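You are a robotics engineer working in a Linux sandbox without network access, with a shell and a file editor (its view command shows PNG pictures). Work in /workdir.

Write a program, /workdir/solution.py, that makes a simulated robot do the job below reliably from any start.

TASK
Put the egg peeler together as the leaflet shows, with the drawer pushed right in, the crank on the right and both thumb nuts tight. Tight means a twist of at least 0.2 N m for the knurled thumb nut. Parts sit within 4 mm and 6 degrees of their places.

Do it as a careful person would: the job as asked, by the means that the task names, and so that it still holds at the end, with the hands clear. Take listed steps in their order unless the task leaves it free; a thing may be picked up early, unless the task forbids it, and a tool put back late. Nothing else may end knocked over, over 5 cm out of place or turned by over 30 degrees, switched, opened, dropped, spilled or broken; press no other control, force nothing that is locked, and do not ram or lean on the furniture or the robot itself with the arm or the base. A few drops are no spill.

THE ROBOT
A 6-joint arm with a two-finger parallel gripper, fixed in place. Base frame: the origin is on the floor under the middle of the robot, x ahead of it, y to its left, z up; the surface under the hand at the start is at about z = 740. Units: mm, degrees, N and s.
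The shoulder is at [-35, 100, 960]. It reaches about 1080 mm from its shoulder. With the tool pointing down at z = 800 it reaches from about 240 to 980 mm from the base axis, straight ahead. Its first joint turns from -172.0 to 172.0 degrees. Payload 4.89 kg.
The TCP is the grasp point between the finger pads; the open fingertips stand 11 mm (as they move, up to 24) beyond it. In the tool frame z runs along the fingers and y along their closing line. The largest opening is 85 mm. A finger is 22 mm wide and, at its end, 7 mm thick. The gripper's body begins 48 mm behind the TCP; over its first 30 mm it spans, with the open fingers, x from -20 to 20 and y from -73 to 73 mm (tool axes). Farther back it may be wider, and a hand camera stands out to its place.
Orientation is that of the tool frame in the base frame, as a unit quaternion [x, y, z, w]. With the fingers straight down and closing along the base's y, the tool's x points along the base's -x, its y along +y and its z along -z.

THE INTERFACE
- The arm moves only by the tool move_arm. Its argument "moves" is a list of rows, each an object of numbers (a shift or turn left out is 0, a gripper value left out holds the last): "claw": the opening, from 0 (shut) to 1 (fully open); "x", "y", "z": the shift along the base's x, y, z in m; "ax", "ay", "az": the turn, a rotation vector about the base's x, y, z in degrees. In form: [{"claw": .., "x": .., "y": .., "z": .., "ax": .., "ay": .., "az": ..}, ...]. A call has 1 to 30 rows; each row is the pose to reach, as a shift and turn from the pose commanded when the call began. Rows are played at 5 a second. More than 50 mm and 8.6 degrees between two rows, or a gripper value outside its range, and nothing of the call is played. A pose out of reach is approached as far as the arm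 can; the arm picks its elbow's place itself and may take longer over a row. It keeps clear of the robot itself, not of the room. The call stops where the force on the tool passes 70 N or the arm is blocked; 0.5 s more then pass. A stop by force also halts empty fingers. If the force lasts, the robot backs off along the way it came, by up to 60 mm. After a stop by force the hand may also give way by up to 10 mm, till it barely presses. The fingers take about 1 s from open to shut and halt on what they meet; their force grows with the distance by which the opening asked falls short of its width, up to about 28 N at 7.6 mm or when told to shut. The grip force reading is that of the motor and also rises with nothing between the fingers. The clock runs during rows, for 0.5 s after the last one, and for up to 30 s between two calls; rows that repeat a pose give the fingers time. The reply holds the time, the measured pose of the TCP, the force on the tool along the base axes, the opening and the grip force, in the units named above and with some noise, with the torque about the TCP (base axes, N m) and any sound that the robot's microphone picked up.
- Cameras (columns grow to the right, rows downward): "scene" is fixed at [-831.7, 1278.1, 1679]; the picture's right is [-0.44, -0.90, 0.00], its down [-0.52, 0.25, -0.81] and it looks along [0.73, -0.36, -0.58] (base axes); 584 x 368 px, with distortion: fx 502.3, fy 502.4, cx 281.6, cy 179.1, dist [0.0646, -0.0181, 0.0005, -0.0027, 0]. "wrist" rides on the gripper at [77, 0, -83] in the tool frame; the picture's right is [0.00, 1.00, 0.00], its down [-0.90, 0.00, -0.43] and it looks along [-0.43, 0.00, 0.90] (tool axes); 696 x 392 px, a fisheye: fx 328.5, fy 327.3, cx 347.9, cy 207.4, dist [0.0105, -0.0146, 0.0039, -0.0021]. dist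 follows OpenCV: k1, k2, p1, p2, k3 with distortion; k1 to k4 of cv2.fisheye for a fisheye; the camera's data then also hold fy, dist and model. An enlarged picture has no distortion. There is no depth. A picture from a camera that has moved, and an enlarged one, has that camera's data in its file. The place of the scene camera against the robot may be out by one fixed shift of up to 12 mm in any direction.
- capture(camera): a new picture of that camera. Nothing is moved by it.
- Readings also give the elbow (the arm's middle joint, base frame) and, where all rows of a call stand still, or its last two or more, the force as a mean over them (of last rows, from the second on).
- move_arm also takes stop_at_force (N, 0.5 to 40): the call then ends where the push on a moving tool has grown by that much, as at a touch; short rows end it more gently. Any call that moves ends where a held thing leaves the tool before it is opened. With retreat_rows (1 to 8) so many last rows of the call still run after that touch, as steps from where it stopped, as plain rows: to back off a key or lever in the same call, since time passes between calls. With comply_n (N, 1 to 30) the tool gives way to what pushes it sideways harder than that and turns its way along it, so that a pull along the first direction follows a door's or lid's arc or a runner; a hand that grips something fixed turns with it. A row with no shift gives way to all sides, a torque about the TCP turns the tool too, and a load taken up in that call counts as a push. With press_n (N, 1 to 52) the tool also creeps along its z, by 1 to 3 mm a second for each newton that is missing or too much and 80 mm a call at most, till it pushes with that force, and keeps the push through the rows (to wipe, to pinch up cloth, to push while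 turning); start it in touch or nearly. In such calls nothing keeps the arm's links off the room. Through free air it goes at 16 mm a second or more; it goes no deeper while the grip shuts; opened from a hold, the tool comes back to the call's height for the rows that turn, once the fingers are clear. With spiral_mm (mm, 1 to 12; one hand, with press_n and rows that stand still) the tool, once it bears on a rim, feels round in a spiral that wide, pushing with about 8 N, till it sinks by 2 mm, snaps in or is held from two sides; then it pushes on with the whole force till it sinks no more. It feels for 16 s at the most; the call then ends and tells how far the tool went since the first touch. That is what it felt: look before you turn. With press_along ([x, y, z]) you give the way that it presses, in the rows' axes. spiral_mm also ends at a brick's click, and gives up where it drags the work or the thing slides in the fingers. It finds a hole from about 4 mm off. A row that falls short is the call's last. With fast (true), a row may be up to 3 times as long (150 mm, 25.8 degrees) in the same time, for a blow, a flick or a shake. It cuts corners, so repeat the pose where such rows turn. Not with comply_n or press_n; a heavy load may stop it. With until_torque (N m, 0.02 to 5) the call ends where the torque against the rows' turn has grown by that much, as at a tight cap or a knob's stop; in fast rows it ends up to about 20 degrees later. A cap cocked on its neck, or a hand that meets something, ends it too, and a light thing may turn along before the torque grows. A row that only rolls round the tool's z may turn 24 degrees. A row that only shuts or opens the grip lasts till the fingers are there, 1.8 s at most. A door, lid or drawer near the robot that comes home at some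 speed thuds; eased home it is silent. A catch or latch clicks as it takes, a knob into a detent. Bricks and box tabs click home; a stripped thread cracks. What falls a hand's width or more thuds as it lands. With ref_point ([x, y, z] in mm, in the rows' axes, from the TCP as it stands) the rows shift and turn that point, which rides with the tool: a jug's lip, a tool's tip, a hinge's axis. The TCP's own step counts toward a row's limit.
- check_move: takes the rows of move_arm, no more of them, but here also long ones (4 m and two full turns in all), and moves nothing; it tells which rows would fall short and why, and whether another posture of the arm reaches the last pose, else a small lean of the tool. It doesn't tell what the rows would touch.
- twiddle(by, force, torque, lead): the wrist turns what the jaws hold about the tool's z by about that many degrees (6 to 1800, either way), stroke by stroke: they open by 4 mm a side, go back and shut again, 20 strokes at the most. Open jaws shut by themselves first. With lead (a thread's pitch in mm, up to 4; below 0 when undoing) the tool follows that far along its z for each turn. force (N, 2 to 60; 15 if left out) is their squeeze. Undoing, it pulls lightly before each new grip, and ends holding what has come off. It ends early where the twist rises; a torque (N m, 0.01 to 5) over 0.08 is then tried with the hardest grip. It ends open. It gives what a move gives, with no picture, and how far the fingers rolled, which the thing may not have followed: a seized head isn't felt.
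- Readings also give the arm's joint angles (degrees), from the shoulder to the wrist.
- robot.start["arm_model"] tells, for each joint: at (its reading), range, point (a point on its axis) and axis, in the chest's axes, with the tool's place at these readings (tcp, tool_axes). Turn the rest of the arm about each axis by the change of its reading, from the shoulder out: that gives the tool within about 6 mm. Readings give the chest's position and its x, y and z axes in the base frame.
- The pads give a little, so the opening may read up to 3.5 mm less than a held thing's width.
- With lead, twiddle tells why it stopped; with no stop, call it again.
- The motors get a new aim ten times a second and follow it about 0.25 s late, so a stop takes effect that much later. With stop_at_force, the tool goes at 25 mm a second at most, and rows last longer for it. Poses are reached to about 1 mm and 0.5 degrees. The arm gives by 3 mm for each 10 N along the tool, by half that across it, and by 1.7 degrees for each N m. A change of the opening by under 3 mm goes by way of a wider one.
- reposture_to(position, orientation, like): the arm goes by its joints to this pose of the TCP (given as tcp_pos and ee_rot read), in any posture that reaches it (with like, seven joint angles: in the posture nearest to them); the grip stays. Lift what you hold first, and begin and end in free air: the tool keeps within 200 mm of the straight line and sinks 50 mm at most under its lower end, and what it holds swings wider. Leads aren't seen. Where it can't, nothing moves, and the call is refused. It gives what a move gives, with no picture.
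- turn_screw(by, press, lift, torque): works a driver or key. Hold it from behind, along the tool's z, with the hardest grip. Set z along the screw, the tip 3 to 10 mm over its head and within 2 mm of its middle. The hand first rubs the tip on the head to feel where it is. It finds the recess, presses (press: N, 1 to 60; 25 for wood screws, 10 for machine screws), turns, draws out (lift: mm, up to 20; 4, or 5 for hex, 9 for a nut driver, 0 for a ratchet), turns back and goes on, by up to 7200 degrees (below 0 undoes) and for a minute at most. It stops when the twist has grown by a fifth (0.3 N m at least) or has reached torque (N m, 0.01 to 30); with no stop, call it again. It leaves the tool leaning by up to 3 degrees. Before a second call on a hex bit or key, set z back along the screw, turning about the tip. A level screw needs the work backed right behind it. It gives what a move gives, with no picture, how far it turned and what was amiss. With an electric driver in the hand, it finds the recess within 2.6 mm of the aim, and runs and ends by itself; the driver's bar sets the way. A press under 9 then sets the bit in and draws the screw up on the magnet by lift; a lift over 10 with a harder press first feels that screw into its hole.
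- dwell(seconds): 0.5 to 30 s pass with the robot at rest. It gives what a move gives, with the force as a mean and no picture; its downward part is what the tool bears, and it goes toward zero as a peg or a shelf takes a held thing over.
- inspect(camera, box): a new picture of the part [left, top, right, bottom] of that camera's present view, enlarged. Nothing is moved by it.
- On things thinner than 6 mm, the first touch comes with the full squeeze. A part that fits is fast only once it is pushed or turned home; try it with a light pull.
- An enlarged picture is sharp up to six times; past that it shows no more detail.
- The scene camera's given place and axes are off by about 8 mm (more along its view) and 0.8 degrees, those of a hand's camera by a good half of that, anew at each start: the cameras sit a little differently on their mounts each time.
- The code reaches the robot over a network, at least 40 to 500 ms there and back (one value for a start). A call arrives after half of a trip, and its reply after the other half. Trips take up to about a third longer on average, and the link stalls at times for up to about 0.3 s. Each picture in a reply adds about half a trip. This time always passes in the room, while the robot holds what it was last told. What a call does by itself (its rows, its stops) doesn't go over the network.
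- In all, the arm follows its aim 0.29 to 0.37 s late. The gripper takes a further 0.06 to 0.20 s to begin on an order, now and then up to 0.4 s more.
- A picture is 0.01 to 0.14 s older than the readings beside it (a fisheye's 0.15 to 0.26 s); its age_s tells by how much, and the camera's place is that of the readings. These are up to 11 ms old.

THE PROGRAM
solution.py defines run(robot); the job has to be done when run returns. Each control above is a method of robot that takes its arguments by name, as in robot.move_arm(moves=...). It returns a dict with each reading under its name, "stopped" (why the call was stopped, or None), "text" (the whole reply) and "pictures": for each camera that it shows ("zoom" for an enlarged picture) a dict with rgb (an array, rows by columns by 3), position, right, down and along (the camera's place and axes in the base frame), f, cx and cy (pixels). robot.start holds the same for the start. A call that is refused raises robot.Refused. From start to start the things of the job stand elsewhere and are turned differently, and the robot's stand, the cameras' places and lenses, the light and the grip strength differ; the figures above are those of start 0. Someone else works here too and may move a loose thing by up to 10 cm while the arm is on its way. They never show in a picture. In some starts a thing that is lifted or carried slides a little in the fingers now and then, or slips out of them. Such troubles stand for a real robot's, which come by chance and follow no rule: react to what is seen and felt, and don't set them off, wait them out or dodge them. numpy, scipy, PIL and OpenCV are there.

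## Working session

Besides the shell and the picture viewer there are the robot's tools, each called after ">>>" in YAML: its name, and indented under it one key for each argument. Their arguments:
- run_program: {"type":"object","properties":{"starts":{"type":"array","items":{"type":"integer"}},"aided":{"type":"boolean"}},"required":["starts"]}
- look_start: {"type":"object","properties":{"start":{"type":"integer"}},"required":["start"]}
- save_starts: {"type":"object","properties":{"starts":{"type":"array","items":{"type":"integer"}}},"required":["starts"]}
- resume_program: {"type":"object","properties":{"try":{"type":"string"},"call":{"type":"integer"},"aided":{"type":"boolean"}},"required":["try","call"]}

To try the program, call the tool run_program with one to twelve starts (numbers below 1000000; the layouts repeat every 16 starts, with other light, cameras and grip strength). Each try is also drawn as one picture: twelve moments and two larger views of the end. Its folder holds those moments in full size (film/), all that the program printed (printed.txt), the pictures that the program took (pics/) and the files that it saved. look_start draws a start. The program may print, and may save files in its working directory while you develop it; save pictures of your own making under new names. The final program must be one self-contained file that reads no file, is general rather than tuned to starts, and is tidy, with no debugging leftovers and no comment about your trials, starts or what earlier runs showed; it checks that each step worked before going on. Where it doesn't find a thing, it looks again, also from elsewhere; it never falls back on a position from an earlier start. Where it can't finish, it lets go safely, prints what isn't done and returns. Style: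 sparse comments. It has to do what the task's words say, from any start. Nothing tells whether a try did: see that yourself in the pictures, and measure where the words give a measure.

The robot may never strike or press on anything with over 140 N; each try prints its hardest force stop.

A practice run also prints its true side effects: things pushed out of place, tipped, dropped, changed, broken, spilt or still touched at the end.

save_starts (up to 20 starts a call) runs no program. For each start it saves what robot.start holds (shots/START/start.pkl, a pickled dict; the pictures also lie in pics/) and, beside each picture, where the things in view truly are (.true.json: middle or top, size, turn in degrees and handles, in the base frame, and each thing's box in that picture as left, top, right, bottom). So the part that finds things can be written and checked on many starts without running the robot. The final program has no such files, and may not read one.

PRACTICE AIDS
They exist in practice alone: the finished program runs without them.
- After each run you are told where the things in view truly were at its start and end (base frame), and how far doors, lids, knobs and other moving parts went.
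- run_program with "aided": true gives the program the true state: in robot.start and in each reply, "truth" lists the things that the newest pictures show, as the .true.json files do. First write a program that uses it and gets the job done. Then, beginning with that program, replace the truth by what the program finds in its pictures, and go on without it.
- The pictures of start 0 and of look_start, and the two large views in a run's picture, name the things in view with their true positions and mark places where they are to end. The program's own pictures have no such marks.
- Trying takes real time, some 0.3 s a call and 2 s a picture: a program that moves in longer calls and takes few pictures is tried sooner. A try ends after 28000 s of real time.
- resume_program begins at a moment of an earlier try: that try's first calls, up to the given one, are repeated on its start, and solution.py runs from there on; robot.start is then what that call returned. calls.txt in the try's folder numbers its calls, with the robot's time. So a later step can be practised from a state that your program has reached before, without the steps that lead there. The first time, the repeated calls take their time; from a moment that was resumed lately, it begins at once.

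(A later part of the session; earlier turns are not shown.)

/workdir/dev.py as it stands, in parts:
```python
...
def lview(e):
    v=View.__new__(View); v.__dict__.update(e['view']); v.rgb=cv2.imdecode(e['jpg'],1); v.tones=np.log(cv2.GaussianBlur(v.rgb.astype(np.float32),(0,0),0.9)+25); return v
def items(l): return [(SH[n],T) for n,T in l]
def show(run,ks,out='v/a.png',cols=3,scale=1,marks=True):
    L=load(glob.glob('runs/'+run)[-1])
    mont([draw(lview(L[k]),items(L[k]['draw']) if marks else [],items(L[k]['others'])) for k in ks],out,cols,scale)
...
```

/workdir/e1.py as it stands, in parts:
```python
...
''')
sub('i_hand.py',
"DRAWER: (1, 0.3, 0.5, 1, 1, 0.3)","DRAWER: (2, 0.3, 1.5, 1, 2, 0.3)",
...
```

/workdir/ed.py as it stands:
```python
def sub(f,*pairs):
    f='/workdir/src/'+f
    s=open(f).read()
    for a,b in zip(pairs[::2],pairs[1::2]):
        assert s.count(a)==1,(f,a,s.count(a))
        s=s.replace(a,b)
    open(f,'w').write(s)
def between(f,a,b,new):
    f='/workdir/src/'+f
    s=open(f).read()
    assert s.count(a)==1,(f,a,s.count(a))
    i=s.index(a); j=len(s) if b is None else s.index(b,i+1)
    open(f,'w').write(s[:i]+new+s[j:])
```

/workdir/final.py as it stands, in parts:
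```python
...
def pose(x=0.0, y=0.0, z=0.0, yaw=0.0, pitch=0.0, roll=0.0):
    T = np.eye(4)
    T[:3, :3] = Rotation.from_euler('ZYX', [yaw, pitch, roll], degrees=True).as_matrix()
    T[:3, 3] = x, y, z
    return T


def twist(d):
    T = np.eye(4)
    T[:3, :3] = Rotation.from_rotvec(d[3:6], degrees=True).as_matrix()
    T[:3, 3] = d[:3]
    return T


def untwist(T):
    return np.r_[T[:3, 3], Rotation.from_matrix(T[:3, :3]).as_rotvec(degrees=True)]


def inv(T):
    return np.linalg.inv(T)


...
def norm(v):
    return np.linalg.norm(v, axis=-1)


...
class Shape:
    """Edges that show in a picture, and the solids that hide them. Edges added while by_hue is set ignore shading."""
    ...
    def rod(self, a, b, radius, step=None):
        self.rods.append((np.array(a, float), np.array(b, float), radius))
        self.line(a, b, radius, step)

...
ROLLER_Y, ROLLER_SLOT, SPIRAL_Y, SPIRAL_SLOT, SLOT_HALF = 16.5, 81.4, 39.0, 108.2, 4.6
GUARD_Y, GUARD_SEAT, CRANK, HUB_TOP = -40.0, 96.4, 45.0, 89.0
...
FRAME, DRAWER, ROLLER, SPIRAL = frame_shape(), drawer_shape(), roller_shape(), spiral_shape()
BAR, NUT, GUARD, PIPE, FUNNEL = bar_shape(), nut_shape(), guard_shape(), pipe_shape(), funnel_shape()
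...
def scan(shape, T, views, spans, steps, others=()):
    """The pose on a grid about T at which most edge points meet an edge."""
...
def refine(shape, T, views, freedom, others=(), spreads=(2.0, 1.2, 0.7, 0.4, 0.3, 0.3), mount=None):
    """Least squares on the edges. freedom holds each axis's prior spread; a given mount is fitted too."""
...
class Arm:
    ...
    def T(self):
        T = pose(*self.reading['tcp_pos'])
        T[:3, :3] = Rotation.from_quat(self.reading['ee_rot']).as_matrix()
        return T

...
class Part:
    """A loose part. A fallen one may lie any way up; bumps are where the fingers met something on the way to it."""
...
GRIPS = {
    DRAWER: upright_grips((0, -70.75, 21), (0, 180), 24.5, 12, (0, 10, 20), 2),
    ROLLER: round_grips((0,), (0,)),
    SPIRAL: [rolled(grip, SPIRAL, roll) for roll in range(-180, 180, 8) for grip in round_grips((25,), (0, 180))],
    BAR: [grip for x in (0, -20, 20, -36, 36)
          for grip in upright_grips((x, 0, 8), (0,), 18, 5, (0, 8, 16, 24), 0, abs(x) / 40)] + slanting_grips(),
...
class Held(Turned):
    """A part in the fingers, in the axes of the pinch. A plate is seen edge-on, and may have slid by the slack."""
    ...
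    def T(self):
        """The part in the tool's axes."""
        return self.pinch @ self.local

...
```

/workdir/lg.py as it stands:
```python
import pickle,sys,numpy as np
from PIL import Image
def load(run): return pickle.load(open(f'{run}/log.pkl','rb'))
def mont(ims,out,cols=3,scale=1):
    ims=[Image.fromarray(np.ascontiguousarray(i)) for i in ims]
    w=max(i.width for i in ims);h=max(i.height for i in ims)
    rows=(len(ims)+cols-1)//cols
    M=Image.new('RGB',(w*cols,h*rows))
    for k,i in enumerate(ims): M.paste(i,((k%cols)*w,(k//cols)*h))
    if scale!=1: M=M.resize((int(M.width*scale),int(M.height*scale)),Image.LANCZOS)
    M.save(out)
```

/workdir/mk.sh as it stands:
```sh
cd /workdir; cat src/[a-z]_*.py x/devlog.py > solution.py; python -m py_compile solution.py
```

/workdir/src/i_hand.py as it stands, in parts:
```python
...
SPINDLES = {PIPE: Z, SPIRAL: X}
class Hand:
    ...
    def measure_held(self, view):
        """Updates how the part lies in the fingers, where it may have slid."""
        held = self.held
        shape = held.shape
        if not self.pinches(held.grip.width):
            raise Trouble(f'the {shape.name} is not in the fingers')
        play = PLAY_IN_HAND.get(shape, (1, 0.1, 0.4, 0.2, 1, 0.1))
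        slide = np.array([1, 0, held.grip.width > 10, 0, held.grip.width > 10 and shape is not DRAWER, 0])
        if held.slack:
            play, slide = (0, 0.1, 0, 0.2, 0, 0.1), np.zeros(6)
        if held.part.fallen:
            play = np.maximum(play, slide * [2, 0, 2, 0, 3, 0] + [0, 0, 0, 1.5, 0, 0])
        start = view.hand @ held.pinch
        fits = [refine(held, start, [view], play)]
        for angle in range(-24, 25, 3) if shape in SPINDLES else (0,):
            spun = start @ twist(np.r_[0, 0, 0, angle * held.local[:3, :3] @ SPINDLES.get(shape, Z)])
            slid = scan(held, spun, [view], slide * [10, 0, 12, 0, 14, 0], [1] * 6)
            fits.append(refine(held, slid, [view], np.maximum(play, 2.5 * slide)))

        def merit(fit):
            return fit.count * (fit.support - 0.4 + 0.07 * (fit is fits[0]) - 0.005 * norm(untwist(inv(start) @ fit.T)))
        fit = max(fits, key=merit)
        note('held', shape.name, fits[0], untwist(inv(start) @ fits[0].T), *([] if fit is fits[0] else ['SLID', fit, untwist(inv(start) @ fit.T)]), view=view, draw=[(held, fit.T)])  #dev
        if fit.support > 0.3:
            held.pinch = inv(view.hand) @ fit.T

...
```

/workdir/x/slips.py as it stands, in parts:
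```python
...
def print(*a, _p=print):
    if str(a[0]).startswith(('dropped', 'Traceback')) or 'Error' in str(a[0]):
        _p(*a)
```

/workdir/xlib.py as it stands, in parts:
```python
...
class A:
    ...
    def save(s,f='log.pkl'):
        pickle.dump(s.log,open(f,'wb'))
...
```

```bash
cd /workdir && sed -n '/STEP spray pipe/,/STEP funnel/p' runs/035_start133/log.txt | grep -v -E "also|loose|second" | cut -c1-200; echo; sed -n '/STEP left bar/,/STEP right bar/p' runs/035_start132/log.txt | grep -v -E "also|loose|second|sunk|seek wide" | cut -c1-200
```

```text
 314 1030.8 STEP spray pipe
 314 1030.8 take spray pipe 0.10 0 [-52.82   0.02  -0.02] [70.33 -0.   -0.  ]
 316 1036.1 spot spray pipe <0.80 n331> [-0.34 -0.31 -0.   -0.   -0.   -0.01] #50
 318 1041.5 descend None [-0.29 -0.05 -0.01 -0.17 -0.03 -0.26] [ 0.3  0.  -0.4]
 319 1043.6 grip 19.90 19.20 39.70 [-0.03  0.    0.11]
 320 1046.3 lifted 19.90 [ 0.22  0.04 -0.59] [ 0.   -0.01 -0.03]
 322 1052.1 held spray pipe <0.45 n294> [ 0.32 -0.02  0.31 -0.01 -0.43 -0.09] SLID <0.59 n299> [-1.65 -0.1   3.72 -0.05 -1.19  3.16] #51
 322 1052.1 frame <0.76 n588> [ 0.23  0.05  0.   -0.   -0.    0.04] #52
 327 1062.6 sunk False [ 0.13 -0.22 20.17] [ 0.06 -0.05 -0.07] [-0.05  0.29 -0.57] [0.01 0.02 0.05]
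 328 1065.1 sunk True [-0.95 -0.48 14.17] [ 0.02  0.1  -0.07] [ 0.37 -0.3   3.58] [-0.06  0.01  0.01]
 329 1067.8 circled 1.30 False [-1.29 -1.46 14.07]
 330 1069.3 sunk True [-1.19 -1.06 13.97] [ 0.12  0.04 -0.07] [-0.8 -0.8  1.5] [-0.03 -0.01  0.02]
 331 1072.9 circled 2.00 False [-1.09 -1.36 13.47]
 332 1074.4 sunk True [-1.17 -1.32 13.27] [ 0.06 -0.05 -0.  ] [-1.   0.4 -0.3] [ 0.08 -0.01  0.02]
 333 1078.6 circled 2.70 False [-1.24 -1.39 12.57]
 334 1080.3 sunk True [-1.11 -1.04 12.37] [ 0.18 -0.28 -0.07] [-2.64  0.89  5.04] [ 0.07 -0.03  0.03]
 335 1083.2 circled 1.60 False [-1.46 -0.83 11.77]
 336 1084.8 sunk True [-1.56 -1.26 11.47] [ 0.31 -0.5   0.  ] [-0.4 -0.2  1.3] [ 0.04 -0.02  0.03]
 337 1088.5 circled 2.30 False [-1.68 -1.55 11.87]
 338 1090.1 sunk True [-1.62 -1.79 11.08] [ 0.18 -0.69  0.09] [-0.4  0.8  0.3] [ 0.06 -0.03 -0.01]
 339 1094.6 circled 3.00 False [-2.21 -1.24 10.87]
 340 1096.3 sunk True [-1.86 -1.16 10.28] [ 0.28 -0.75  0.09] [-1.    0.73  2.5 ] [ 0.15  0.02 -0.01]
 348 1117.4   settled <0.29 n552> <0.59 n480> [-5.16 -2.4   0.58  7.1   1.39 -4.44]
 348 1117.4 confirm spray pipe <0.59 n480> [-5.16 -2.4   0.58  7.1   1.39 -4.44] 9.09 #53
 348 1117.4 TROUBLE the spray pipe does not sit in its place 
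 375 1169.3 follow <0.79 n1258> [ 0.04  0.06  0.    0.   -0.   -0.  ]
 375 1169.3 seek wide spray pipe <0.35 n762> 0.03 [314.64 741.03 931.95] 78.80
 375 1169.3 seek wide spray pipe <0.34 n772> 0.02 [563.58 426.14 768.6 ] 82.91
 375 1169.3 seek wide spray pipe <0.80 n816> 0.33 [319.03 764.38 918.28] 4.63
 384 1221.4 seek close spray pipe <0.36 n1012> 0.07 [311.64 757.68 960.75] [ 0.24  0.3  -0.92] #55
 393 1262.7 seek close spray pipe <0.84 n1099> 0.66 [318.92 764.82 917.46] [-0.08 -0.    1.  ] #59
 393 1262.7 STEP spray pipe
 393 1262.7 take spray pipe 0.15 0 [64.16  2.28 -4.06] [70.33 -0.   -0.  ]
 395 1289.6 spot spray pipe <0.83 n319> [-0.02 -0.2  -0.    0.   -0.   -0.03] #63
 397 1295.2 descend None [ 0.39  0.28 -0.83  0.12 -0.11 -0.28] [-0.6 -0.6 -0.1]
 398 1297.1 grip 20.10 19.20 40.40 [-0.13  0.14  0.39]
 399 1299.9 lifted 20.10 [ 0.09  0.15 -0.85] [0.01 0.01 0.  ]
 401 1301.8 held spray pipe <0.93 n296> [-0.06 -0.06 -0.36 -0.19  0.64 -0.19] #64
 401 1301.8 frame <0.75 n587> [ 0.19  0.06 -0.   -0.   -0.    0.05] #65
 405 1311.5 sunk False [ 0.49  0.73 20.35] [ 0.25  0.22 -0.08] [-0.7  -0.36  0.3 ] [ 0.03 -0.04  0.01]
 406 1314.5 sunk False [-0.51  0.13 14.15] [ 0.25  0.22 -0.08] [-0.9  -0.44  0.23] [0.05 0.04 0.02]
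 407 1317.4 sunk False [-0.04 -0.15  7.35] [ 0.35  0.16 -0.08] [-0.84  0.08  0.27] [-0.01 -0.08  0.07]
 408 1319.7 sunk False [ 0.01 -0.43 -0.45] [ 0.19  0.13 -0.09] [-1.71  0.15  3.25] [-0.02 -0.02  0.02]
 414 1329.5 confirm spray pipe <0.88 n542> [-0.11  0.38 -0.66  0.21  0.14  0.01] 0.69 #66
 414 1329.5 STEP funnel

 149  331.5 STEP left bar
 149  331.5 take bearing bar 0.42 0 [13.87 -0.01 -0.  ] [40.62 -0.    0.  ]
 151  335.4 spot bearing bar <0.95 n225> [-0.36  0.44  0.   -0.   -0.    0.04] #20
 153  340.2 descend None [-1.75  1.51 -0.75 -0.26  0.19  0.02] [-0.4  0.2 -1. ]
 154  341.9 grip 0.10 18 26.70 [-0.27  0.06 -0.02]
 154  341.9 TROUBLE the fingers missed the bearing bar 
 181  384.6 follow <0.84 n2293> [ 0.1   0.07  0.   -0.   -0.   -0.03]
 181  384.6 STEP left bar
 181  384.6 take bearing bar 0.42 0 [ 8.06 -0.01 -0.01] [40.59 -0.   -0.  ]
 183  398.5 spot bearing bar <0.94 n224> [ 0.19  0.23  0.   -0.   -0.    0.33] #21
 185  403.5 descend None [ 0.26  0.05 -0.15 -0.01 -0.01  0.24] [-0.2  0.5  0. ]
 186  405.2 grip 18.10 18 35.20 [ 0.08 -0.01  0.41]
 187  407.7 lifted 18.10 [-0.14 -0.2  -0.31] [0.   0.   0.05]
 188  409.8 SOUND thud
 188  409.8 STOPPED stopped in row 8: the held thing left the tool; the commanded pose is now the measured one
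 188  409.8 TROUBLE it slipped out of the fingers 
 215  452.2 follow <0.83 n2276> [-0.04 -0.06  0.    0.   -0.   -0.  ]
 224  502.0 seek close bearing bar <0.92 n913> 0.40 [500.22 100.96 749.14] [-0.28  0.96 -0.  ] #22
 224  502.0 STEP left bar
 224  502.0 take bearing bar 0.46 0 [86.3  -0.   -0.02] [40.59 -0.   -0.  ]
 226  520.3 spot bearing bar <0.95 n181> [ 1.2   0.49  0.   -0.   -0.    0.12] #26
 228  525.0 descend None [-0.4  -0.93 -0.05 -0.02 -0.   -0.09] [ 0.4 -0.1  0.2]
 229  526.7 grip 18.10 18 35.20 [-0.12 -0.15  0.32]
 230  529.2 lifted 18.10 [ 0.01  0.08 -0.59] [ 0.04  0.01 -0.01]
 232  532.8 held bearing bar <0.94 n144> [ 0.37  0.01 -0.14  0.01 -0.15 -0.01] #27
 232  532.8 frame <0.79 n785> [ 0.03  0.08 -0.    0.   -0.   -0.02] #28
 240  548.2 nudged [-0.59  0.85 -0.05] [ 0.5 -0.2  1.8]
 246  557.2 confirm bearing bar <0.90 n441> [ 0.39  0.94  0.85 -0.74  0.04  0.14] 1.41 #29
 246  557.2 STEP right bar
```

View /workdir/runs/035_start126/film.png

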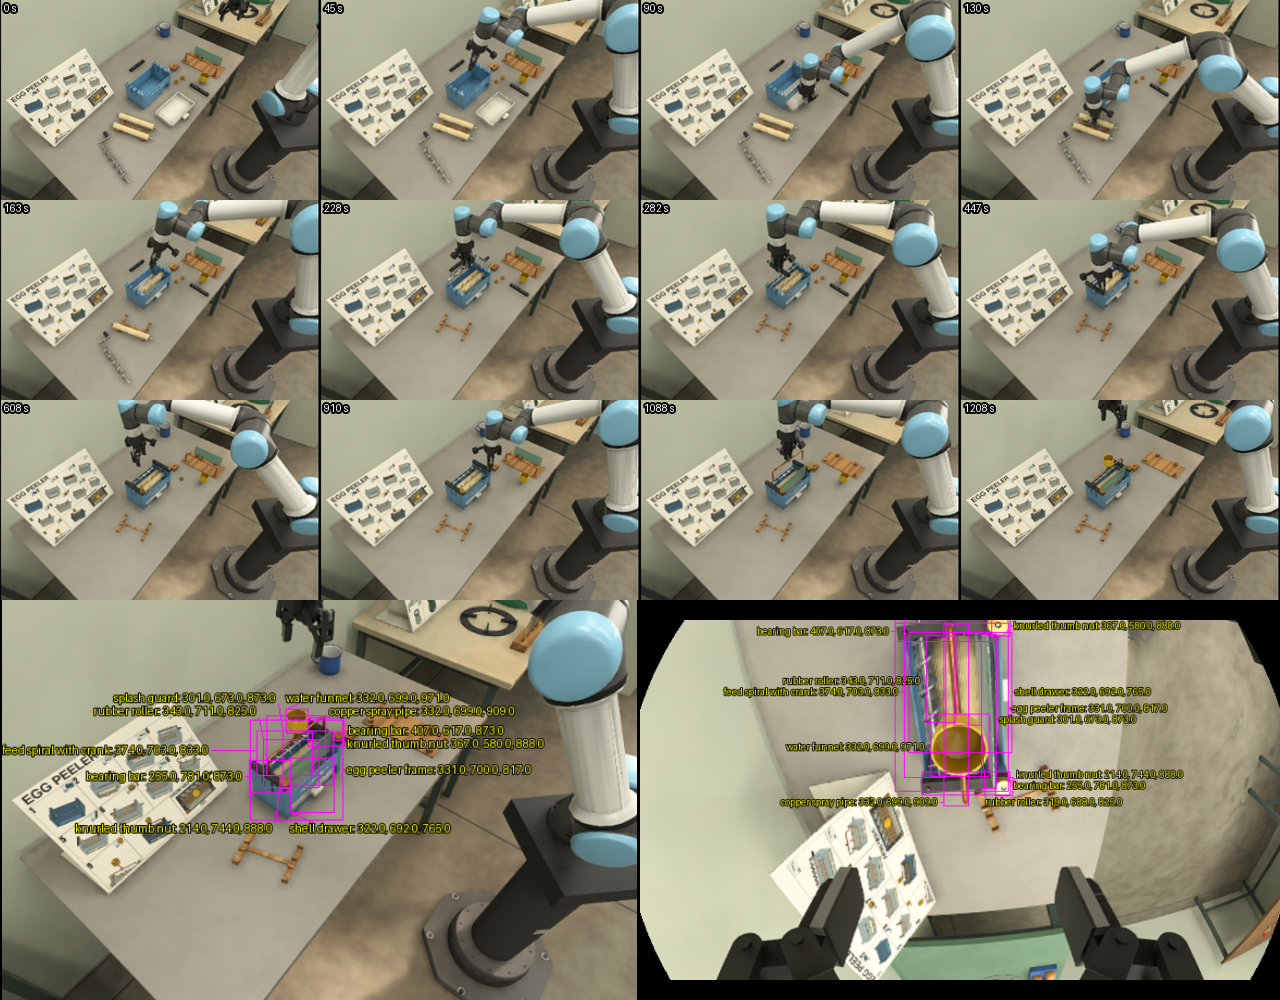

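```bash
cd /workdir && ls v | head -50; ls runs | head -20; ls start0 start0/pics; grep -h "confirm feed" runs/035_*/log.txt | cut -c1-120
```

```text
a.png
b.png
c.png
finalF.pkl
held.pkl
held_r.pkl
o1.txt
o2.txt
seek.pkl
sv32.pkl
sv33.pkl
sv34.pkl
sv35.pkl
sv36.pkl
sv37.pkl
sv40.pkl
sv42.pkl
sv43.pkl
sv45.pkl
sv46.pkl
sv47.pkl
002_start6
003_start6
004_start6
005_start6
006_start6
007_start6
008_start16
008_start19
008_start20
008_start26
009_start17
009_start18
009_start21
009_start22
009_start23
009_start24
009_start25
009_start27
009_start28
009_start29
start0:
pics

start0/pics:
000_scene.json
000_scene.png
000_wrist.json
000_wrist.png
 160  358.9 confirm feed spiral <0.51 n765> [-0.23  1.15  0.   -0.75  0.04  0.02] 1.18 #19
 126  261.1 confirm feed spiral <0.51 n776> [  0.38   1.01   0.08 -17.33   0.33  -0.26] 0.97 #18
 149  329.1 confirm feed spiral <0.51 n770> [  0.15   0.86  -0.67 -16.34  -0.01   0.1 ] 1.13 #18
 156  380.9 confirm feed spiral <0.51 n757> [  0.59   0.05  -0.42 -12.99  -0.18  -0.48] 0.69 #18
 137  318.9 confirm feed spiral <0.53 n752> [ 0.01  1.24  0.34  4.97  0.01 -0.66] 1.04 #18
 161  378.6 confirm feed spiral <0.51 n758> [ 0.19  0.92  0.16 17.68 -0.1   0.13] 1.00 #20
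 149  331.5 confirm feed spiral <0.51 n771> [  0.3   -0.18  -0.6  -16.82   0.36   0.49] 0.82 #18
 140  336.8 confirm feed spiral <0.51 n760> [ -0.19   0.04  -0.28 -14.08   0.3   -0.87] 0.61 #18
```

```bash
cd /workdir && ls pics | head; ls runs/002_start6 runs/002_start6/pics | head -40; ls runs/035_start126/pics | head -20; ls x
```

```text
runs/002_start6:
calls.txt
film.png
printed.txt
solution.py
000_scene.json
000_scene.png
000_wrist.json
000_wrist.png
002_wrist.json
002_wrist.png
004_wrist.json
004_wrist.png
007_wrist.json
007_wrist.png
009_wrist.json
009_wrist.png
011_wrist.json
011_wrist.png
014_wrist.json
014_wrist.png
016_wrist.json
016_wrist.png
018_wrist.json
018_wrist.png
collect.py
devlog.py
drops.py
land.py
res.py
slips.py
spin.pyls: cannot access 'runs/002_start6/pics': No such file or directory
```

```bash
cd /workdir && cp solution.py sol_035.py && cp -r src src_035 && cat > solution.py <<'EOF'
from PIL import Image
import numpy as np
def run(robot):
    for i,b in enumerate(([5,85,210,275],[110,90,205,175],[110,150,205,235],[55,170,150,270],[50,120,145,205])):
        Image.fromarray(np.asarray(robot.inspect(camera='scene',box=b)['pictures']['zoom']['rgb'])).save(f'leaf{i}.png')
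EOF
```

```text
(no output)
```

>>> run_program:
  starts: [126]
  aided: true

```text
start 126: the program ran to its end; ended at 1 s after 5 calls; force stops 0; side effects: none; picture: runs/036_start126/film.png
truly, at the start (base frame, mm): egg peeler frame middle [331.0, 700.0, 817.0], turned -47.0 degrees; shell drawer middle [168.0, 562.0, 757.0], turned -50.0 degrees; rubber roller middle [63.0, 818.0, 761.0], turned 62.0 degrees; rubber roller middle [119.0, 787.0, 761.0], turned 62.0 degrees; feed spiral with crank middle [-55.0, 898.0, 752.0], turned 33.0 degrees; bearing bar middle [558.0, 758.0, 748.0], turned -137.0 degrees; bearing bar middle [307.0, 398.0, 748.0], turned 131.0 degrees; copper spray pipe middle [493.0, 349.0, 790.0], turned 45.0 degrees; water funnel middle [366.0, 360.0, 773.0], turned -146.0 degrees; splash guard middle [558.0, 284.0, 783.0], turned 45.0 degrees; knurled thumb nut middle [415.0, 478.0, 747.0], turned 66.0 degrees; knurled thumb nut middle [386.0, 524.0, 747.0], turned -172.0 degrees; drying stand middle [525.0, 317.0, 752.0], turned -45.0 degrees; funnel block middle [516.0, 516.0, 750.0], turned -45.0 degrees
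truly, at the end (base frame, mm): egg peeler frame middle [331.0, 700.0, 817.0], turned -47.0 degrees; shell drawer middle [168.0, 562.0, 757.0], turned -50.0 degrees; rubber roller middle [63.0, 818.0, 761.0], turned 62.0 degrees; rubber roller middle [119.0, 787.0, 761.0], turned 62.0 degrees; feed spiral with crank middle [-55.0, 898.0, 752.0], turned 33.0 degrees; bearing bar middle [558.0, 758.0, 748.0], turned -137.0 degrees; bearing bar middle [307.0, 398.0, 748.0], turned 131.0 degrees; copper spray pipe middle [493.0, 349.0, 790.0], turned 45.0 degrees; water funnel middle [366.0, 360.0, 773.0], turned -146.0 degrees; splash guard middle [558.0, 284.0, 783.0], turned 45.0 degrees; knurled thumb nut middle [415.0, 478.0, 747.0], turned 66.0 degrees; knurled thumb nut middle [386.0, 524.0, 747.0], turned -172.0 degrees; drying stand middle [525.0, 317.0, 752.0], turned -45.0 degrees; funnel block middle [516.0, 516.0, 750.0], turned -45.0 degrees
```

```bash
cd /workdir && sh mk.sh; python - <<'EOF'
import cv2,numpy as np
ims=[cv2.imread(f'runs/036_start126/leaf{i}.png') for i in range(1,5)]
print([i.shape for i in ims])
ims=[cv2.resize(i,(800,720),interpolation=cv2.INTER_CUBIC) for i in ims]
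cv2.imwrite('v/a.png',np.vstack([np.hstack([ims[3],ims[0]]),np.hstack([ims[2],ims[1]])]))
EOF
```

```text
[(372, 584, 3), (372, 584, 3), (372, 584, 3), (372, 584, 3)]
```

View /workdir/v/a.png

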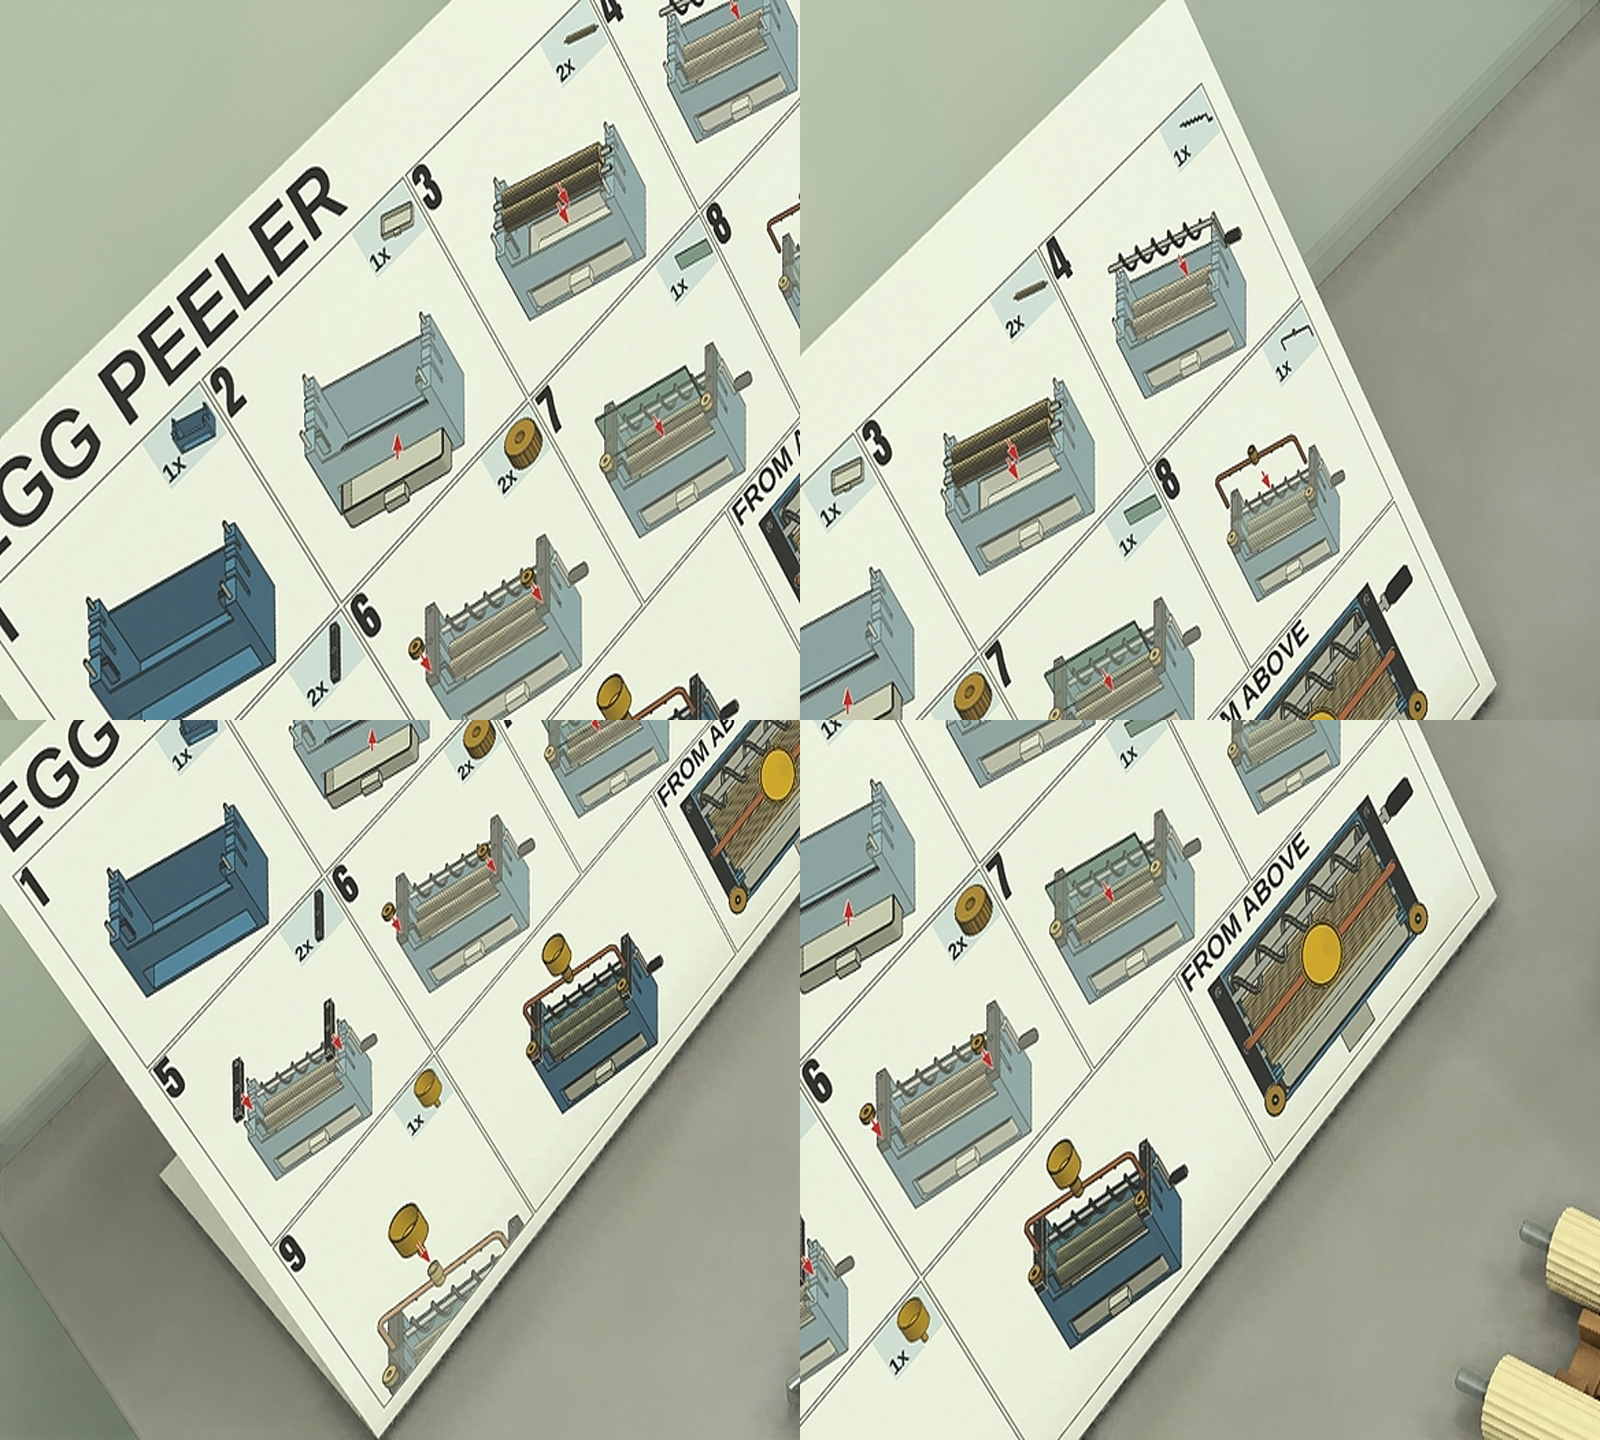

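```bash
cd /workdir && cat dev.py | head -40; cat > t35.py <<'EOF'
from dev import *
import sys
H=Shape('h'); H.rod((138,-CRANK,0),(164,-CRANK,0),8.7,1.5)
for run in sys.argv[1:]:
    L=load(f'runs/{run}'); F=None; on=False; out=[]
    for k,e in enumerate(L):
        if e['name']=='frame': F=e['draw'][0][1]
        if e['name']=='confirm' and e['draw'][0][0]=='feed spiral': on=True
        if not on or e['name']=='held': continue
        v=lview(e); P=F@pose(0,SPIRAL_Y,SPIRAL_SLOT+3.5,roll=90)
        oth=[(FRAME,F)]+[o for o in items(e['others']) if o[0] is not SPIRAL]
        fs=[(refine(H,P@pose(roll=r),[v],(.1,.1,.1,2,0,0),oth,(1.0,0.5)),r) for r in range(-30,31,3)]
        f,r=max(fs,key=lambda a:a[0].support*a[0].count)
        if f.count>20 and f.support>0.6: out.append(f'{k}:{untwist(inv(P)@f.T)[3]:.0f}')
    print(run,' '.join(out))
EOF
python t35.py 035_start125 035_start126 035_start127 035_start128 035_start131
```

```text
import glob,pickle,sys,json,time
src=''.join(open(f).read() for f in sorted(glob.glob('/workdir/src/[a-z]_*.py')))
exec(compile(src,'/workdir/src_all.py','exec'),globals())
open('/workdir/src_all.py','w').write(src)
from lg import load,mont
def xview(l,mount=np.eye(4)):
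    r=l[2]; H=np.eye(4); H[:3,:3]=Rotation.from_quat(r['ee_rot']).as_matrix(); H[:3,3]=r['tcp_pos']
    return View(l[1],H[:3,3],r["finger_gap"],mount)
def draw(view,items,others=(),scale=1,im=None):
    im=cv2.resize(view.rgb,None,fx=scale,fy=scale,interpolation=cv2.INTER_CUBIC) if im is None else im
    for shape,T in items:
        p=Probes(shape,T,view,2,others)
        if not p.count: continue
        off,good=p.offsets(np.maximum(.4*p.scale,.7))
        for uv,o,g,s in zip(p.uv,off,good,p.scale):
            c=(0,255,0) if g>.4 and abs(o)<max(.6*s,1) else (255,0,0)
            cv2.circle(im,tuple(int(round(x*16)) for x in (uv+.5)*scale-.5),16,c,-1,cv2.LINE_AA,4)
    return im
np.set_printoptions(precision=2,suppress=True,linewidth=170)
def note(*a,**k): pass
SH={s.name:s for s in (FRAME,*KINDS)}
def lview(e):
    v=View.__new__(View); v.__dict__.update(e['view']); v.rgb=cv2.imdecode(e['jpg'],1); v.tones=np.log(cv2.GaussianBlur(v.rgb.astype(np.float32),(0,0),0.9)+25); return v
def items(l): return [(SH[n],T) for n,T in l]
def show(run,ks,out='v/a.png',cols=3,scale=1,marks=True):
    L=load(glob.glob('runs/'+run)[-1])
    mont([draw(lview(L[k]),items(L[k]['draw']) if marks else [],items(L[k]['others'])) for k in ks],out,cols,scale)
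KEY={'shell drawer':'drawer','rubber roller':'rubber roller','feed spiral':'spiral','bearing bar':'bar','thumb nut':'nut','splash guard':'guard','spray pipe':'pipe','water funnel':'water funnel','frame':'frame'}
def truth_of(e,i=0):
    n,T=e['draw'][i]
    c=[t for t in e['truth'].values() if KEY[n] in t['name']]
    return min(c,key=lambda t:norm(t['centre']-T[:3,3])) if c else None
MID={'shell drawer':(0,-11,17),'rubber roller':(0,0,0),'feed spiral':(25,-19.5,0),'bearing bar':(0,0,8),'thumb nut':(0,0,7.5),'splash guard':(0,0,37.5),'spray pipe':(0,0,44.5),'water funnel':(0,0,33),'frame':(0,0,77.5)}
035_start125 19:-12 28:15 29:15 30:15 38:15 40:15 43:15
035_start126 19:-16 27:-14 28:-14 29:-15 54:-13 56:-13 59:-14 67:-6
035_start127 18:-20 19:-15 27:-14 28:-14
035_start128 18:-15 19:-14 28:-14 29:-14 30:-14 38:-14 43:-14 53:-14
035_start131 20:-15 21:15 29:15 30:15 31:15 39:15 41:15 44:15
```

```bash
cd /workdir && python t35.py 035_start130 035_start132 035_start133 $(cd runs; ls -d 030_* 026_*) 2>&1 | cut -c1-120; cat x/spin.py | head -40
```

```text
035_start130 50:1 51:2 52:1 60:3 62:3 63:3 64:2 65:6 69:6 77:6 79:6
035_start132 19:-14 51:-14 52:-14 61:-14 62:-13
035_start133 19:-15 27:-14 28:-13 37:-14 38:-15 56:-15 58:-15 60:-15 62:-14 68:-14
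026_start110 28:-14 37:-14 38:-14 39:-14 49:-14 50:-15 54:-14 64:-14
026_start111 18:-21 27:-15 28:-15 40:-14
026_start112 27:-0 28:0 29:-0 37:-13 42:-14 52:-14
026_start113 
026_start114 26:-14 35:2 36:2 37:2 46:3 48:4 51:4 59:4 61:4
026_start115 25:-15 35:-14 36:-14 37:-14 45:-14 47:-13 50:-14
026_start116 19:4 27:3 28:3 54:5 55:6
026_start121 28:-18 36:-14 37:-13 38:-14 46:-13 47:-14 51:-14 59:-16
030_start117 18:-17 27:-14 28:-14 37:-13 39:-14 50:-15
030_start118 19:3 27:3 28:3 29:3 53:12 58:15 66:13 68:15
030_start119 19:-16 27:2 28:2 29:1 39:3 40:3 54:3 66:2
030_start120 28:3 29:3 30:2 40:3 42:4 45:3 48:5
030_start122 24:-15 25:10 33:0 34:1 35:1 43:1 44:2 48:1 51:2
030_start123 18:-15 19:-22 27:3 28:3 29:3 39:5 40:6 44:6 46:7 48:8
030_start124 19:-14 27:-14 28:-13 29:-14 39:-14 44:-14
030_start129 18:-21 19:-14 27:-14 28:-14

def run(robot):
    arm = Arm(robot)
    def truth():
        r = robot.capture(camera='scene')
        f = [t for t in r['truth'] if 'frame' in t['name']][0]
        return pose(*f['centre'][:2], 740, f['yaw'])
    F = truth()
    for side, sense, pivot, angle in ((-1, 1, (0, 0), 30), (1, -1, (0, 0), 30), (-1, 1, (100, 0), 20), (-1, -1, (100, 0), 20),
                                      (-1, -1, (0, 100), 20), (-1, 1, (0, 100), 20), (1, 1, (-70, -70), 20), (1, -1, (-70, -70), 20)):
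        grip = lambda phi: tool((0, side * 63, 90), side * 90 - sense * phi)
        if not arm.reaches(F @ grip(30)):
            print('no reach'); continue
        arm.travel(raised(F @ grip(30), 70), 960, gap=85)
        print(arm.move(F @ grip(30), stop_at_force=6), end=' ')
        about = lambda a: pose(*pivot) @ pose(yaw=sense * a) @ pose(*-np.array(pivot))
        way = [F @ grip(17)] + [F @ about(a) @ grip(17) for a in np.linspace(0, angle, 9)[1:]]
        s = arm.move(*way, step=8, turn=2.5)
        lag = untwist(inv(arm.aim) @ arm.T)
        print(s, 'force', arm.force.round(1), arm.reading['ft_torque'], 'gap', arm.gap, 'lag', lag.round(1), end=' ')
        G = F @ about(angle)
        arm.go(G @ grip(30), turn=4)
        arm.go(raised(arm.aim, 90))
        F = truth()
        print('miss', untwist(inv(G) @ F)[[0, 1, 5]].round(1))
```

```bash
cd /workdir && python - <<'EOF'
from dev import *
show('035_start133',[51,64,53],cols=3)
EOF
grep -h "held spray" runs/0{26,30,35}_*/log.txt | cut -c13-170
```

```text
held spray pipe <0.87 n289> [-0.13  0.02  0.02 -0.13  0.23 -0.42] #58
held spray pipe <0.91 n295> [-0.45 -0.04 -0.19  0.13  0.09  0.24] #47
held spray pipe <0.87 n293> [-0.15  0.04  0.15  0.1   0.38  0.11] #46
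held spray pipe <0.89 n292> [-0.43 -0.06  0.07  0.06  0.36 -0.04] #55
held spray pipe <0.30 n292> [-0.04  0.01  0.23  0.09  0.14  0.02] SLID <0.86 n299> [-0.55  0.05  5.24 -0.04  0.97 -2.33] #54
held spray pipe <0.34 n298> [-0.09 -0.    0.04 -0.05 -0.66 -0.7 ] SLID <0.88 n298> [ 0.49 -0.08  1.71 -0.18  0.35  3.17] #63
held spray pipe <0.93 n296> [-0.25  0.   -0.24  0.35  0.2  -0.11] #55
held spray pipe <0.91 n297> [ 0.25 -0.07  0.12 -0.07  0.4   0.43] #46
held spray pipe <0.88 n299> [-0.02  0.04  0.04 -0.07  0.29  0.03] #62
held spray pipe <0.79 n298> [-0.25 -0.02 -0.   -0.06  0.28  0.03] #49
held spray pipe <0.85 n293> [ 0.05 -0.03  0.03  0.07  0.38  0.07] #52
held spray pipe <0.92 n293> [-0.14 -0.08  0.08  0.04  0.18 -0.06] #52
held spray pipe <0.81 n295> [0.01 0.05 0.29 0.02 0.43 0.26] #48
held spray pipe <0.91 n302> [ 0.05  0.06 -0.09 -0.19  0.43  0.06] #47
held spray pipe <0.92 n300> [ 0.1  -0.02 -0.17  0.05  0.38  0.28] #47
held spray pipe <0.93 n299> [-0.03 -0.02 -0.42 -0.1   0.19  0.24] #63
held spray pipe <0.23 n291> [-0.1  -0.01  0.05  0.12 -0.    0.45] SLID <0.60 n294> [-1.41 -0.14  3.91  0.35 -1.73  9.12] #65
held spray pipe <0.88 n298> [ 0.01 -0.    0.13 -0.08  0.3   0.18] #46
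held spray pipe <0.91 n295> [ 0.03  0.01 -0.15 -0.06  0.13  0.13] #47
held spray pipe <0.90 n298> [ 0.    0.01 -0.09  0.05  0.41  0.34] #73
held spray pipe <0.90 n294> [-0.18 -0.1   0.13  0.02  0.39  0.05] #48
held spray pipe <0.91 n292> [-0.04  0.03  0.02 -0.04  0.42  0.29] #70
held spray pipe <0.45 n294> [ 0.32 -0.02  0.31 -0.01 -0.43 -0.09] SLID <0.59 n299> [-1.65 -0.1   3.72 -0.05 -1.19  3.16] #51
held spray pipe <0.93 n296> [-0.06 -0.06 -0.36 -0.19  0.64 -0.19] #64
```

View /workdir/v/a.png

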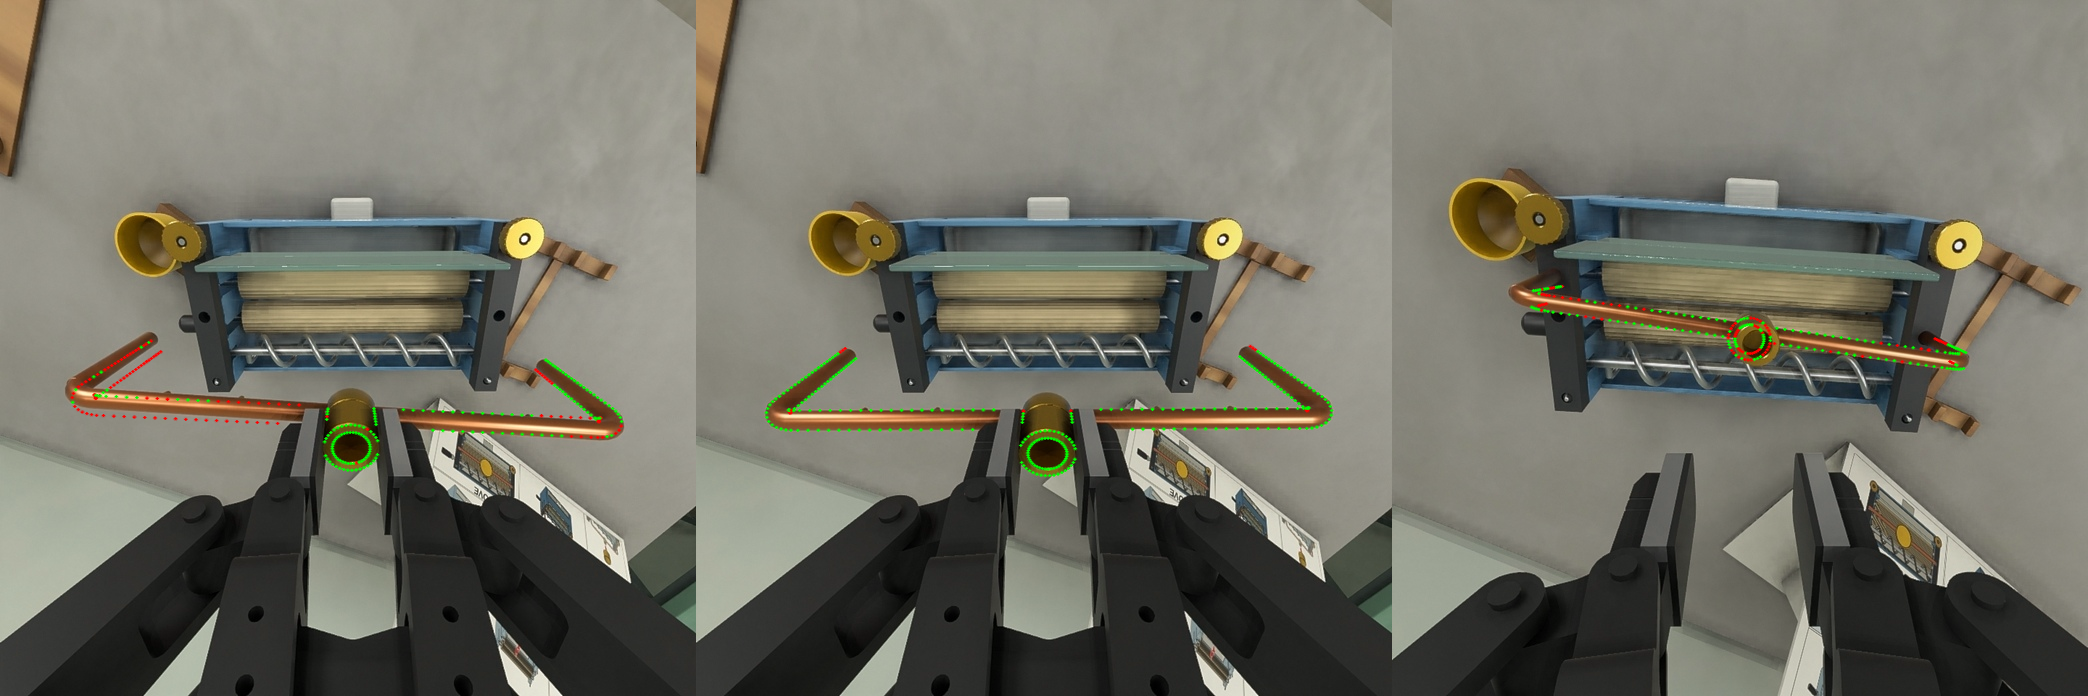

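```bash
cd /workdir && grep -l "SLID <0.60 n294>" runs/0*/log.txt; cat > t36.py <<'EOF'
from dev import *
import re
cases=[]
for f in sorted(glob.glob('runs/0[23]*/log.txt')):
    for l in open(f):
        if 'held spray' in l and 'SLID' in l: cases.append((f[:-8],int(l.split('#')[-1]),l[13:].strip()))
for run,k,l in cases:
    try: e=load(run)[k]
    except Exception: continue
    v=lview(e); T=e['draw'][0][1]
    grip=min(GRIPS[PIPE],key=lambda g:norm(untwist(inv(T@g.T)@v.hand)))
    held=Held(Part(PIPE,T),grip); start=v.hand@held.pinch
    best=[]
    for a in range(-24,25,2):
      for rx in (-6,-4,-2,0,2,4,6):
        s=scan(held,start@twist(np.r_[0,0,0,rx,0,a]),[v],[4,0,8,0,8,0],[1]*6)
        best.append(refine(held,s,[v],(2.5,.3,2.5,2,2.5,2)))
    f=max(best,key=lambda f:f.support)
    print(run,k,grip.pitch,l.split('SLID')[1],'->',round(f.support,2),untwist(inv(start)@f.T),v.gap)
EOF
python t36.py
```

```text
runs/035_start126/log.txt
runs/020_start105 50 0  <0.87 n300> [ 0.22 -0.08  2.52 -0.08  0.4   9.29] #50 -> 0.83 [-0.15 -0.13  3.33 -0.05  0.42  9.37] 19.9
runs/026_start115 54 0  <0.86 n299> [-0.55  0.05  5.24 -0.04  0.97 -2.33] #54 -> 0.86 [-0.17  0.03  4.4  -0.09  0.71 -2.3 ] 19.9
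runs/026_start116 63 0  <0.88 n298> [ 0.49 -0.08  1.71 -0.18  0.35  3.17] #63 -> 0.9 [ 1.53 -0.09  1.83 -0.16  0.78  3.19] 20.1
runs/031_start37 45 0  <0.86 n300> [-0.73 -0.05  3.45 -0.03  0.86 -2.68] #45 -> 0.84 [-0.52 -0.1   4.06  0.02  0.95 -2.64] 20.1
runs/032_start40 54 8  <0.92 n297> [-2.23 -0.11  0.72 -0.56  7.89  0.62] #54 -> 0.95 [-1.48 -0.29  2.14 -0.71 -0.4   0.67] 20.0
runs/032_start47 65 0  <0.92 n304> [-0.42 -0.07  5.11 -0.11  0.24  2.09] #65 -> 0.9 [ 0.49 -0.09  4.97 -0.14  0.56  2.06] 20.1
runs/035_start126 65 0  <0.60 n294> [-1.41 -0.14  3.91  0.35 -1.73  9.12] #65 -> 0.9 [-0.28 -0.02  3.51 -0.06  1.43  7.73] 19.6
runs/035_start133 51 0  <0.59 n299> [-1.65 -0.1   3.72 -0.05 -1.19  3.16] #51 -> 0.9 [ 0.29 -0.05  2.89 -0.09  0.64  4.45] 19.9
```

```bash
cd /workdir && for f in runs/0{2[0-9],3[0-5]}_*/log.txt; do awk -v f=$f '/ sunk /{s=$0;n++} /STEP/{n=0} /confirm spray/{print f, n, substr(s,13,40), "|", substr($0,32,70)}' $f; done | awk '{print}' | cut -c6-170 | awk '$2>4'
python - <<'EOF'
from ed import *
sub('i_hand.py', "for angle in range(-24, 25, 3) if shape in SPINDLES else (0,):", "for angle in range(-24, 25, 1 if shape is PIPE else 3) if shape in SPINDLES else (0,):")
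EOF
cat > t37.py <<'EOF'
from dev import *
import types
cases=[]
for f in sorted(glob.glob('runs/0[23]*/log.txt')):
    for l in open(f):
        if 'held spray' in l and ('SLID' in l or '035' in f or '030' in f): cases.append((f[:-8],int(l.split('#')[-1]),l[13:].strip()))
for run,k,l in cases:
    try: e=load(run)[k]
    except Exception: continue
    v=lview(e); T=e['draw'][0][1]
    grip=min(GRIPS[PIPE],key=lambda g:norm(untwist(inv(T@g.T)@v.hand)))
    h=Hand.__new__(Hand); h.arm=types.SimpleNamespace(gap=v.gap); h.held=held=Held(Part(PIPE,T),grip); p=held.pinch.copy(); t=time.time()
    h.measure_held(v)
    print(run,k,grip.pitch,untwist(inv(p)@held.pinch),round(refine(held,v.hand@held.pinch,[v],[0]*6,(),(.3,)).support,2),f'{time.time()-t:.1f}s')
EOF
python t37.py
```

```text
020_start105/log.txt 5 sunk False [ 0.14 -0.36 -0.62] [ 0.18  0 | <0.87 n548> [-1.43  0.57 -0.13  0.39 -0.06 -0.53] 1.50 #52
026_start112/log.txt 6 sunk False [ 1.17  1.6  -0.34] [-0.01  0 | <0.83 n542> [-0.3   0.92 -0.82  0.21 -0.07  0.33] 1.17 #48
032_start46/log.txt 8 sunk False [-1.98  1.49  2.65] [-0.25 -0 | <0.88 n513> [-0.78  0.13  0.23  0.17 -0.1  -0.15] 0.89 #70
035_start126/log.txt 13 sunk False [1.7  1.17 0.1 ] [0.49 0.41 0 | <0.87 n544> [ 0.82  0.17  0.28  0.01 -0.17 -0.31] 0.76 #67
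035_start127/log.txt 5 sunk True [ 0.5  -0.48 -0.23] [-0.31  0. | <0.85 n537> [-0.16  0.64 -0.49  0.4   0.24  0.11] 0.59 #48
035_start133/log.txt 8 sunk True [-1.86 -1.16 10.28] [ 0.28 -0. | <0.59 n480> [-5.16 -2.4   0.58  7.1   1.39 -4.44] 9.09 #53
runs/020_start105 50 0 [ 0.17 -0.08  2.92 -0.09  0.24  9.29] 0.85 5.5s
runs/026_start115 54 0 [-0.23  0.03  4.49 -0.1   0.69 -2.35] 0.86 5.7s
runs/026_start116 63 0 [ 1.52 -0.03  1.84 -0.13  0.78  3.21] 0.89 5.4s
runs/030_start117 46 0 [ 0.51 -0.07  0.63 -0.06  0.15  0.43] 0.9 5.2s
runs/030_start118 62 0 [-0.24  0.05  0.42 -0.07  0.08 -0.01] 0.84 5.3s
runs/030_start120 49 0 [-0.23 -0.02 -0.41 -0.05  0.33  0.03] 0.77 5.1s
runs/030_start122 52 0 [ 0.82 -0.02  0.5  -0.03  0.75  0.04] 0.79 5.5s
runs/030_start123 52 0 [-0.03 -0.08  0.07  0.06  0.2  -0.05] 0.91 5.0s
runs/030_start124 48 0 [-0.31  0.04  0.28  0.01  0.45  0.3 ] 0.81 5.1s
runs/030_start129 47 0 [-0.68  0.04 -0.18 -0.21  0.28  0.05] 0.9 4.9s
runs/031_start37 45 0 [-0.12 -0.06  3.52 -0.03  0.65 -2.69] 0.86 5.0s
runs/032_start40 54 8 [-1.65 -0.17  2.36 -0.59 -0.15  0.7 ] 0.94 6.2s
runs/032_start47 65 0 [ 0.53 -0.05  4.93 -0.11  0.44  2.1 ] 0.91 5.5s
runs/035_start125 47 0 [ 0.15 -0.02 -0.16  0.03  0.32  0.27] 0.9 5.9s
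runs/035_start126 63 0 [ 0.15 -0.02 -0.03 -0.1   0.26  0.24] 0.92 5.5s
runs/035_start126 65 0 [-0.27 -0.02  3.51 -0.07  1.43  7.73] 0.9 5.3s
runs/035_start127 46 0 [ 0.29 -0.   -0.36 -0.1   0.31  0.19] 0.87 5.9s
runs/035_start128 47 0 [ 0.45  0.01  0.1  -0.08  0.44  0.13] 0.89 5.2s
runs/035_start130 73 0 [-0.    0.01 -0.49  0.05  0.52  0.35] 0.9 6.2s
runs/035_start131 48 0 [-0.44 -0.09 -0.12  0.05  0.17  0.03] 0.92 6.2s
runs/035_start132 70 0 [-0.2   0.02  0.51 -0.05  0.18  0.29] 0.9 6.1s
runs/035_start133 51 0 [ 0.34 -0.02  2.85 -0.06  0.55  4.47] 0.91 5.8s
runs/035_start133 64 0 [-0.16 -0.03  0.35 -0.16  0.5  -0.18] 0.94 5.7s
```

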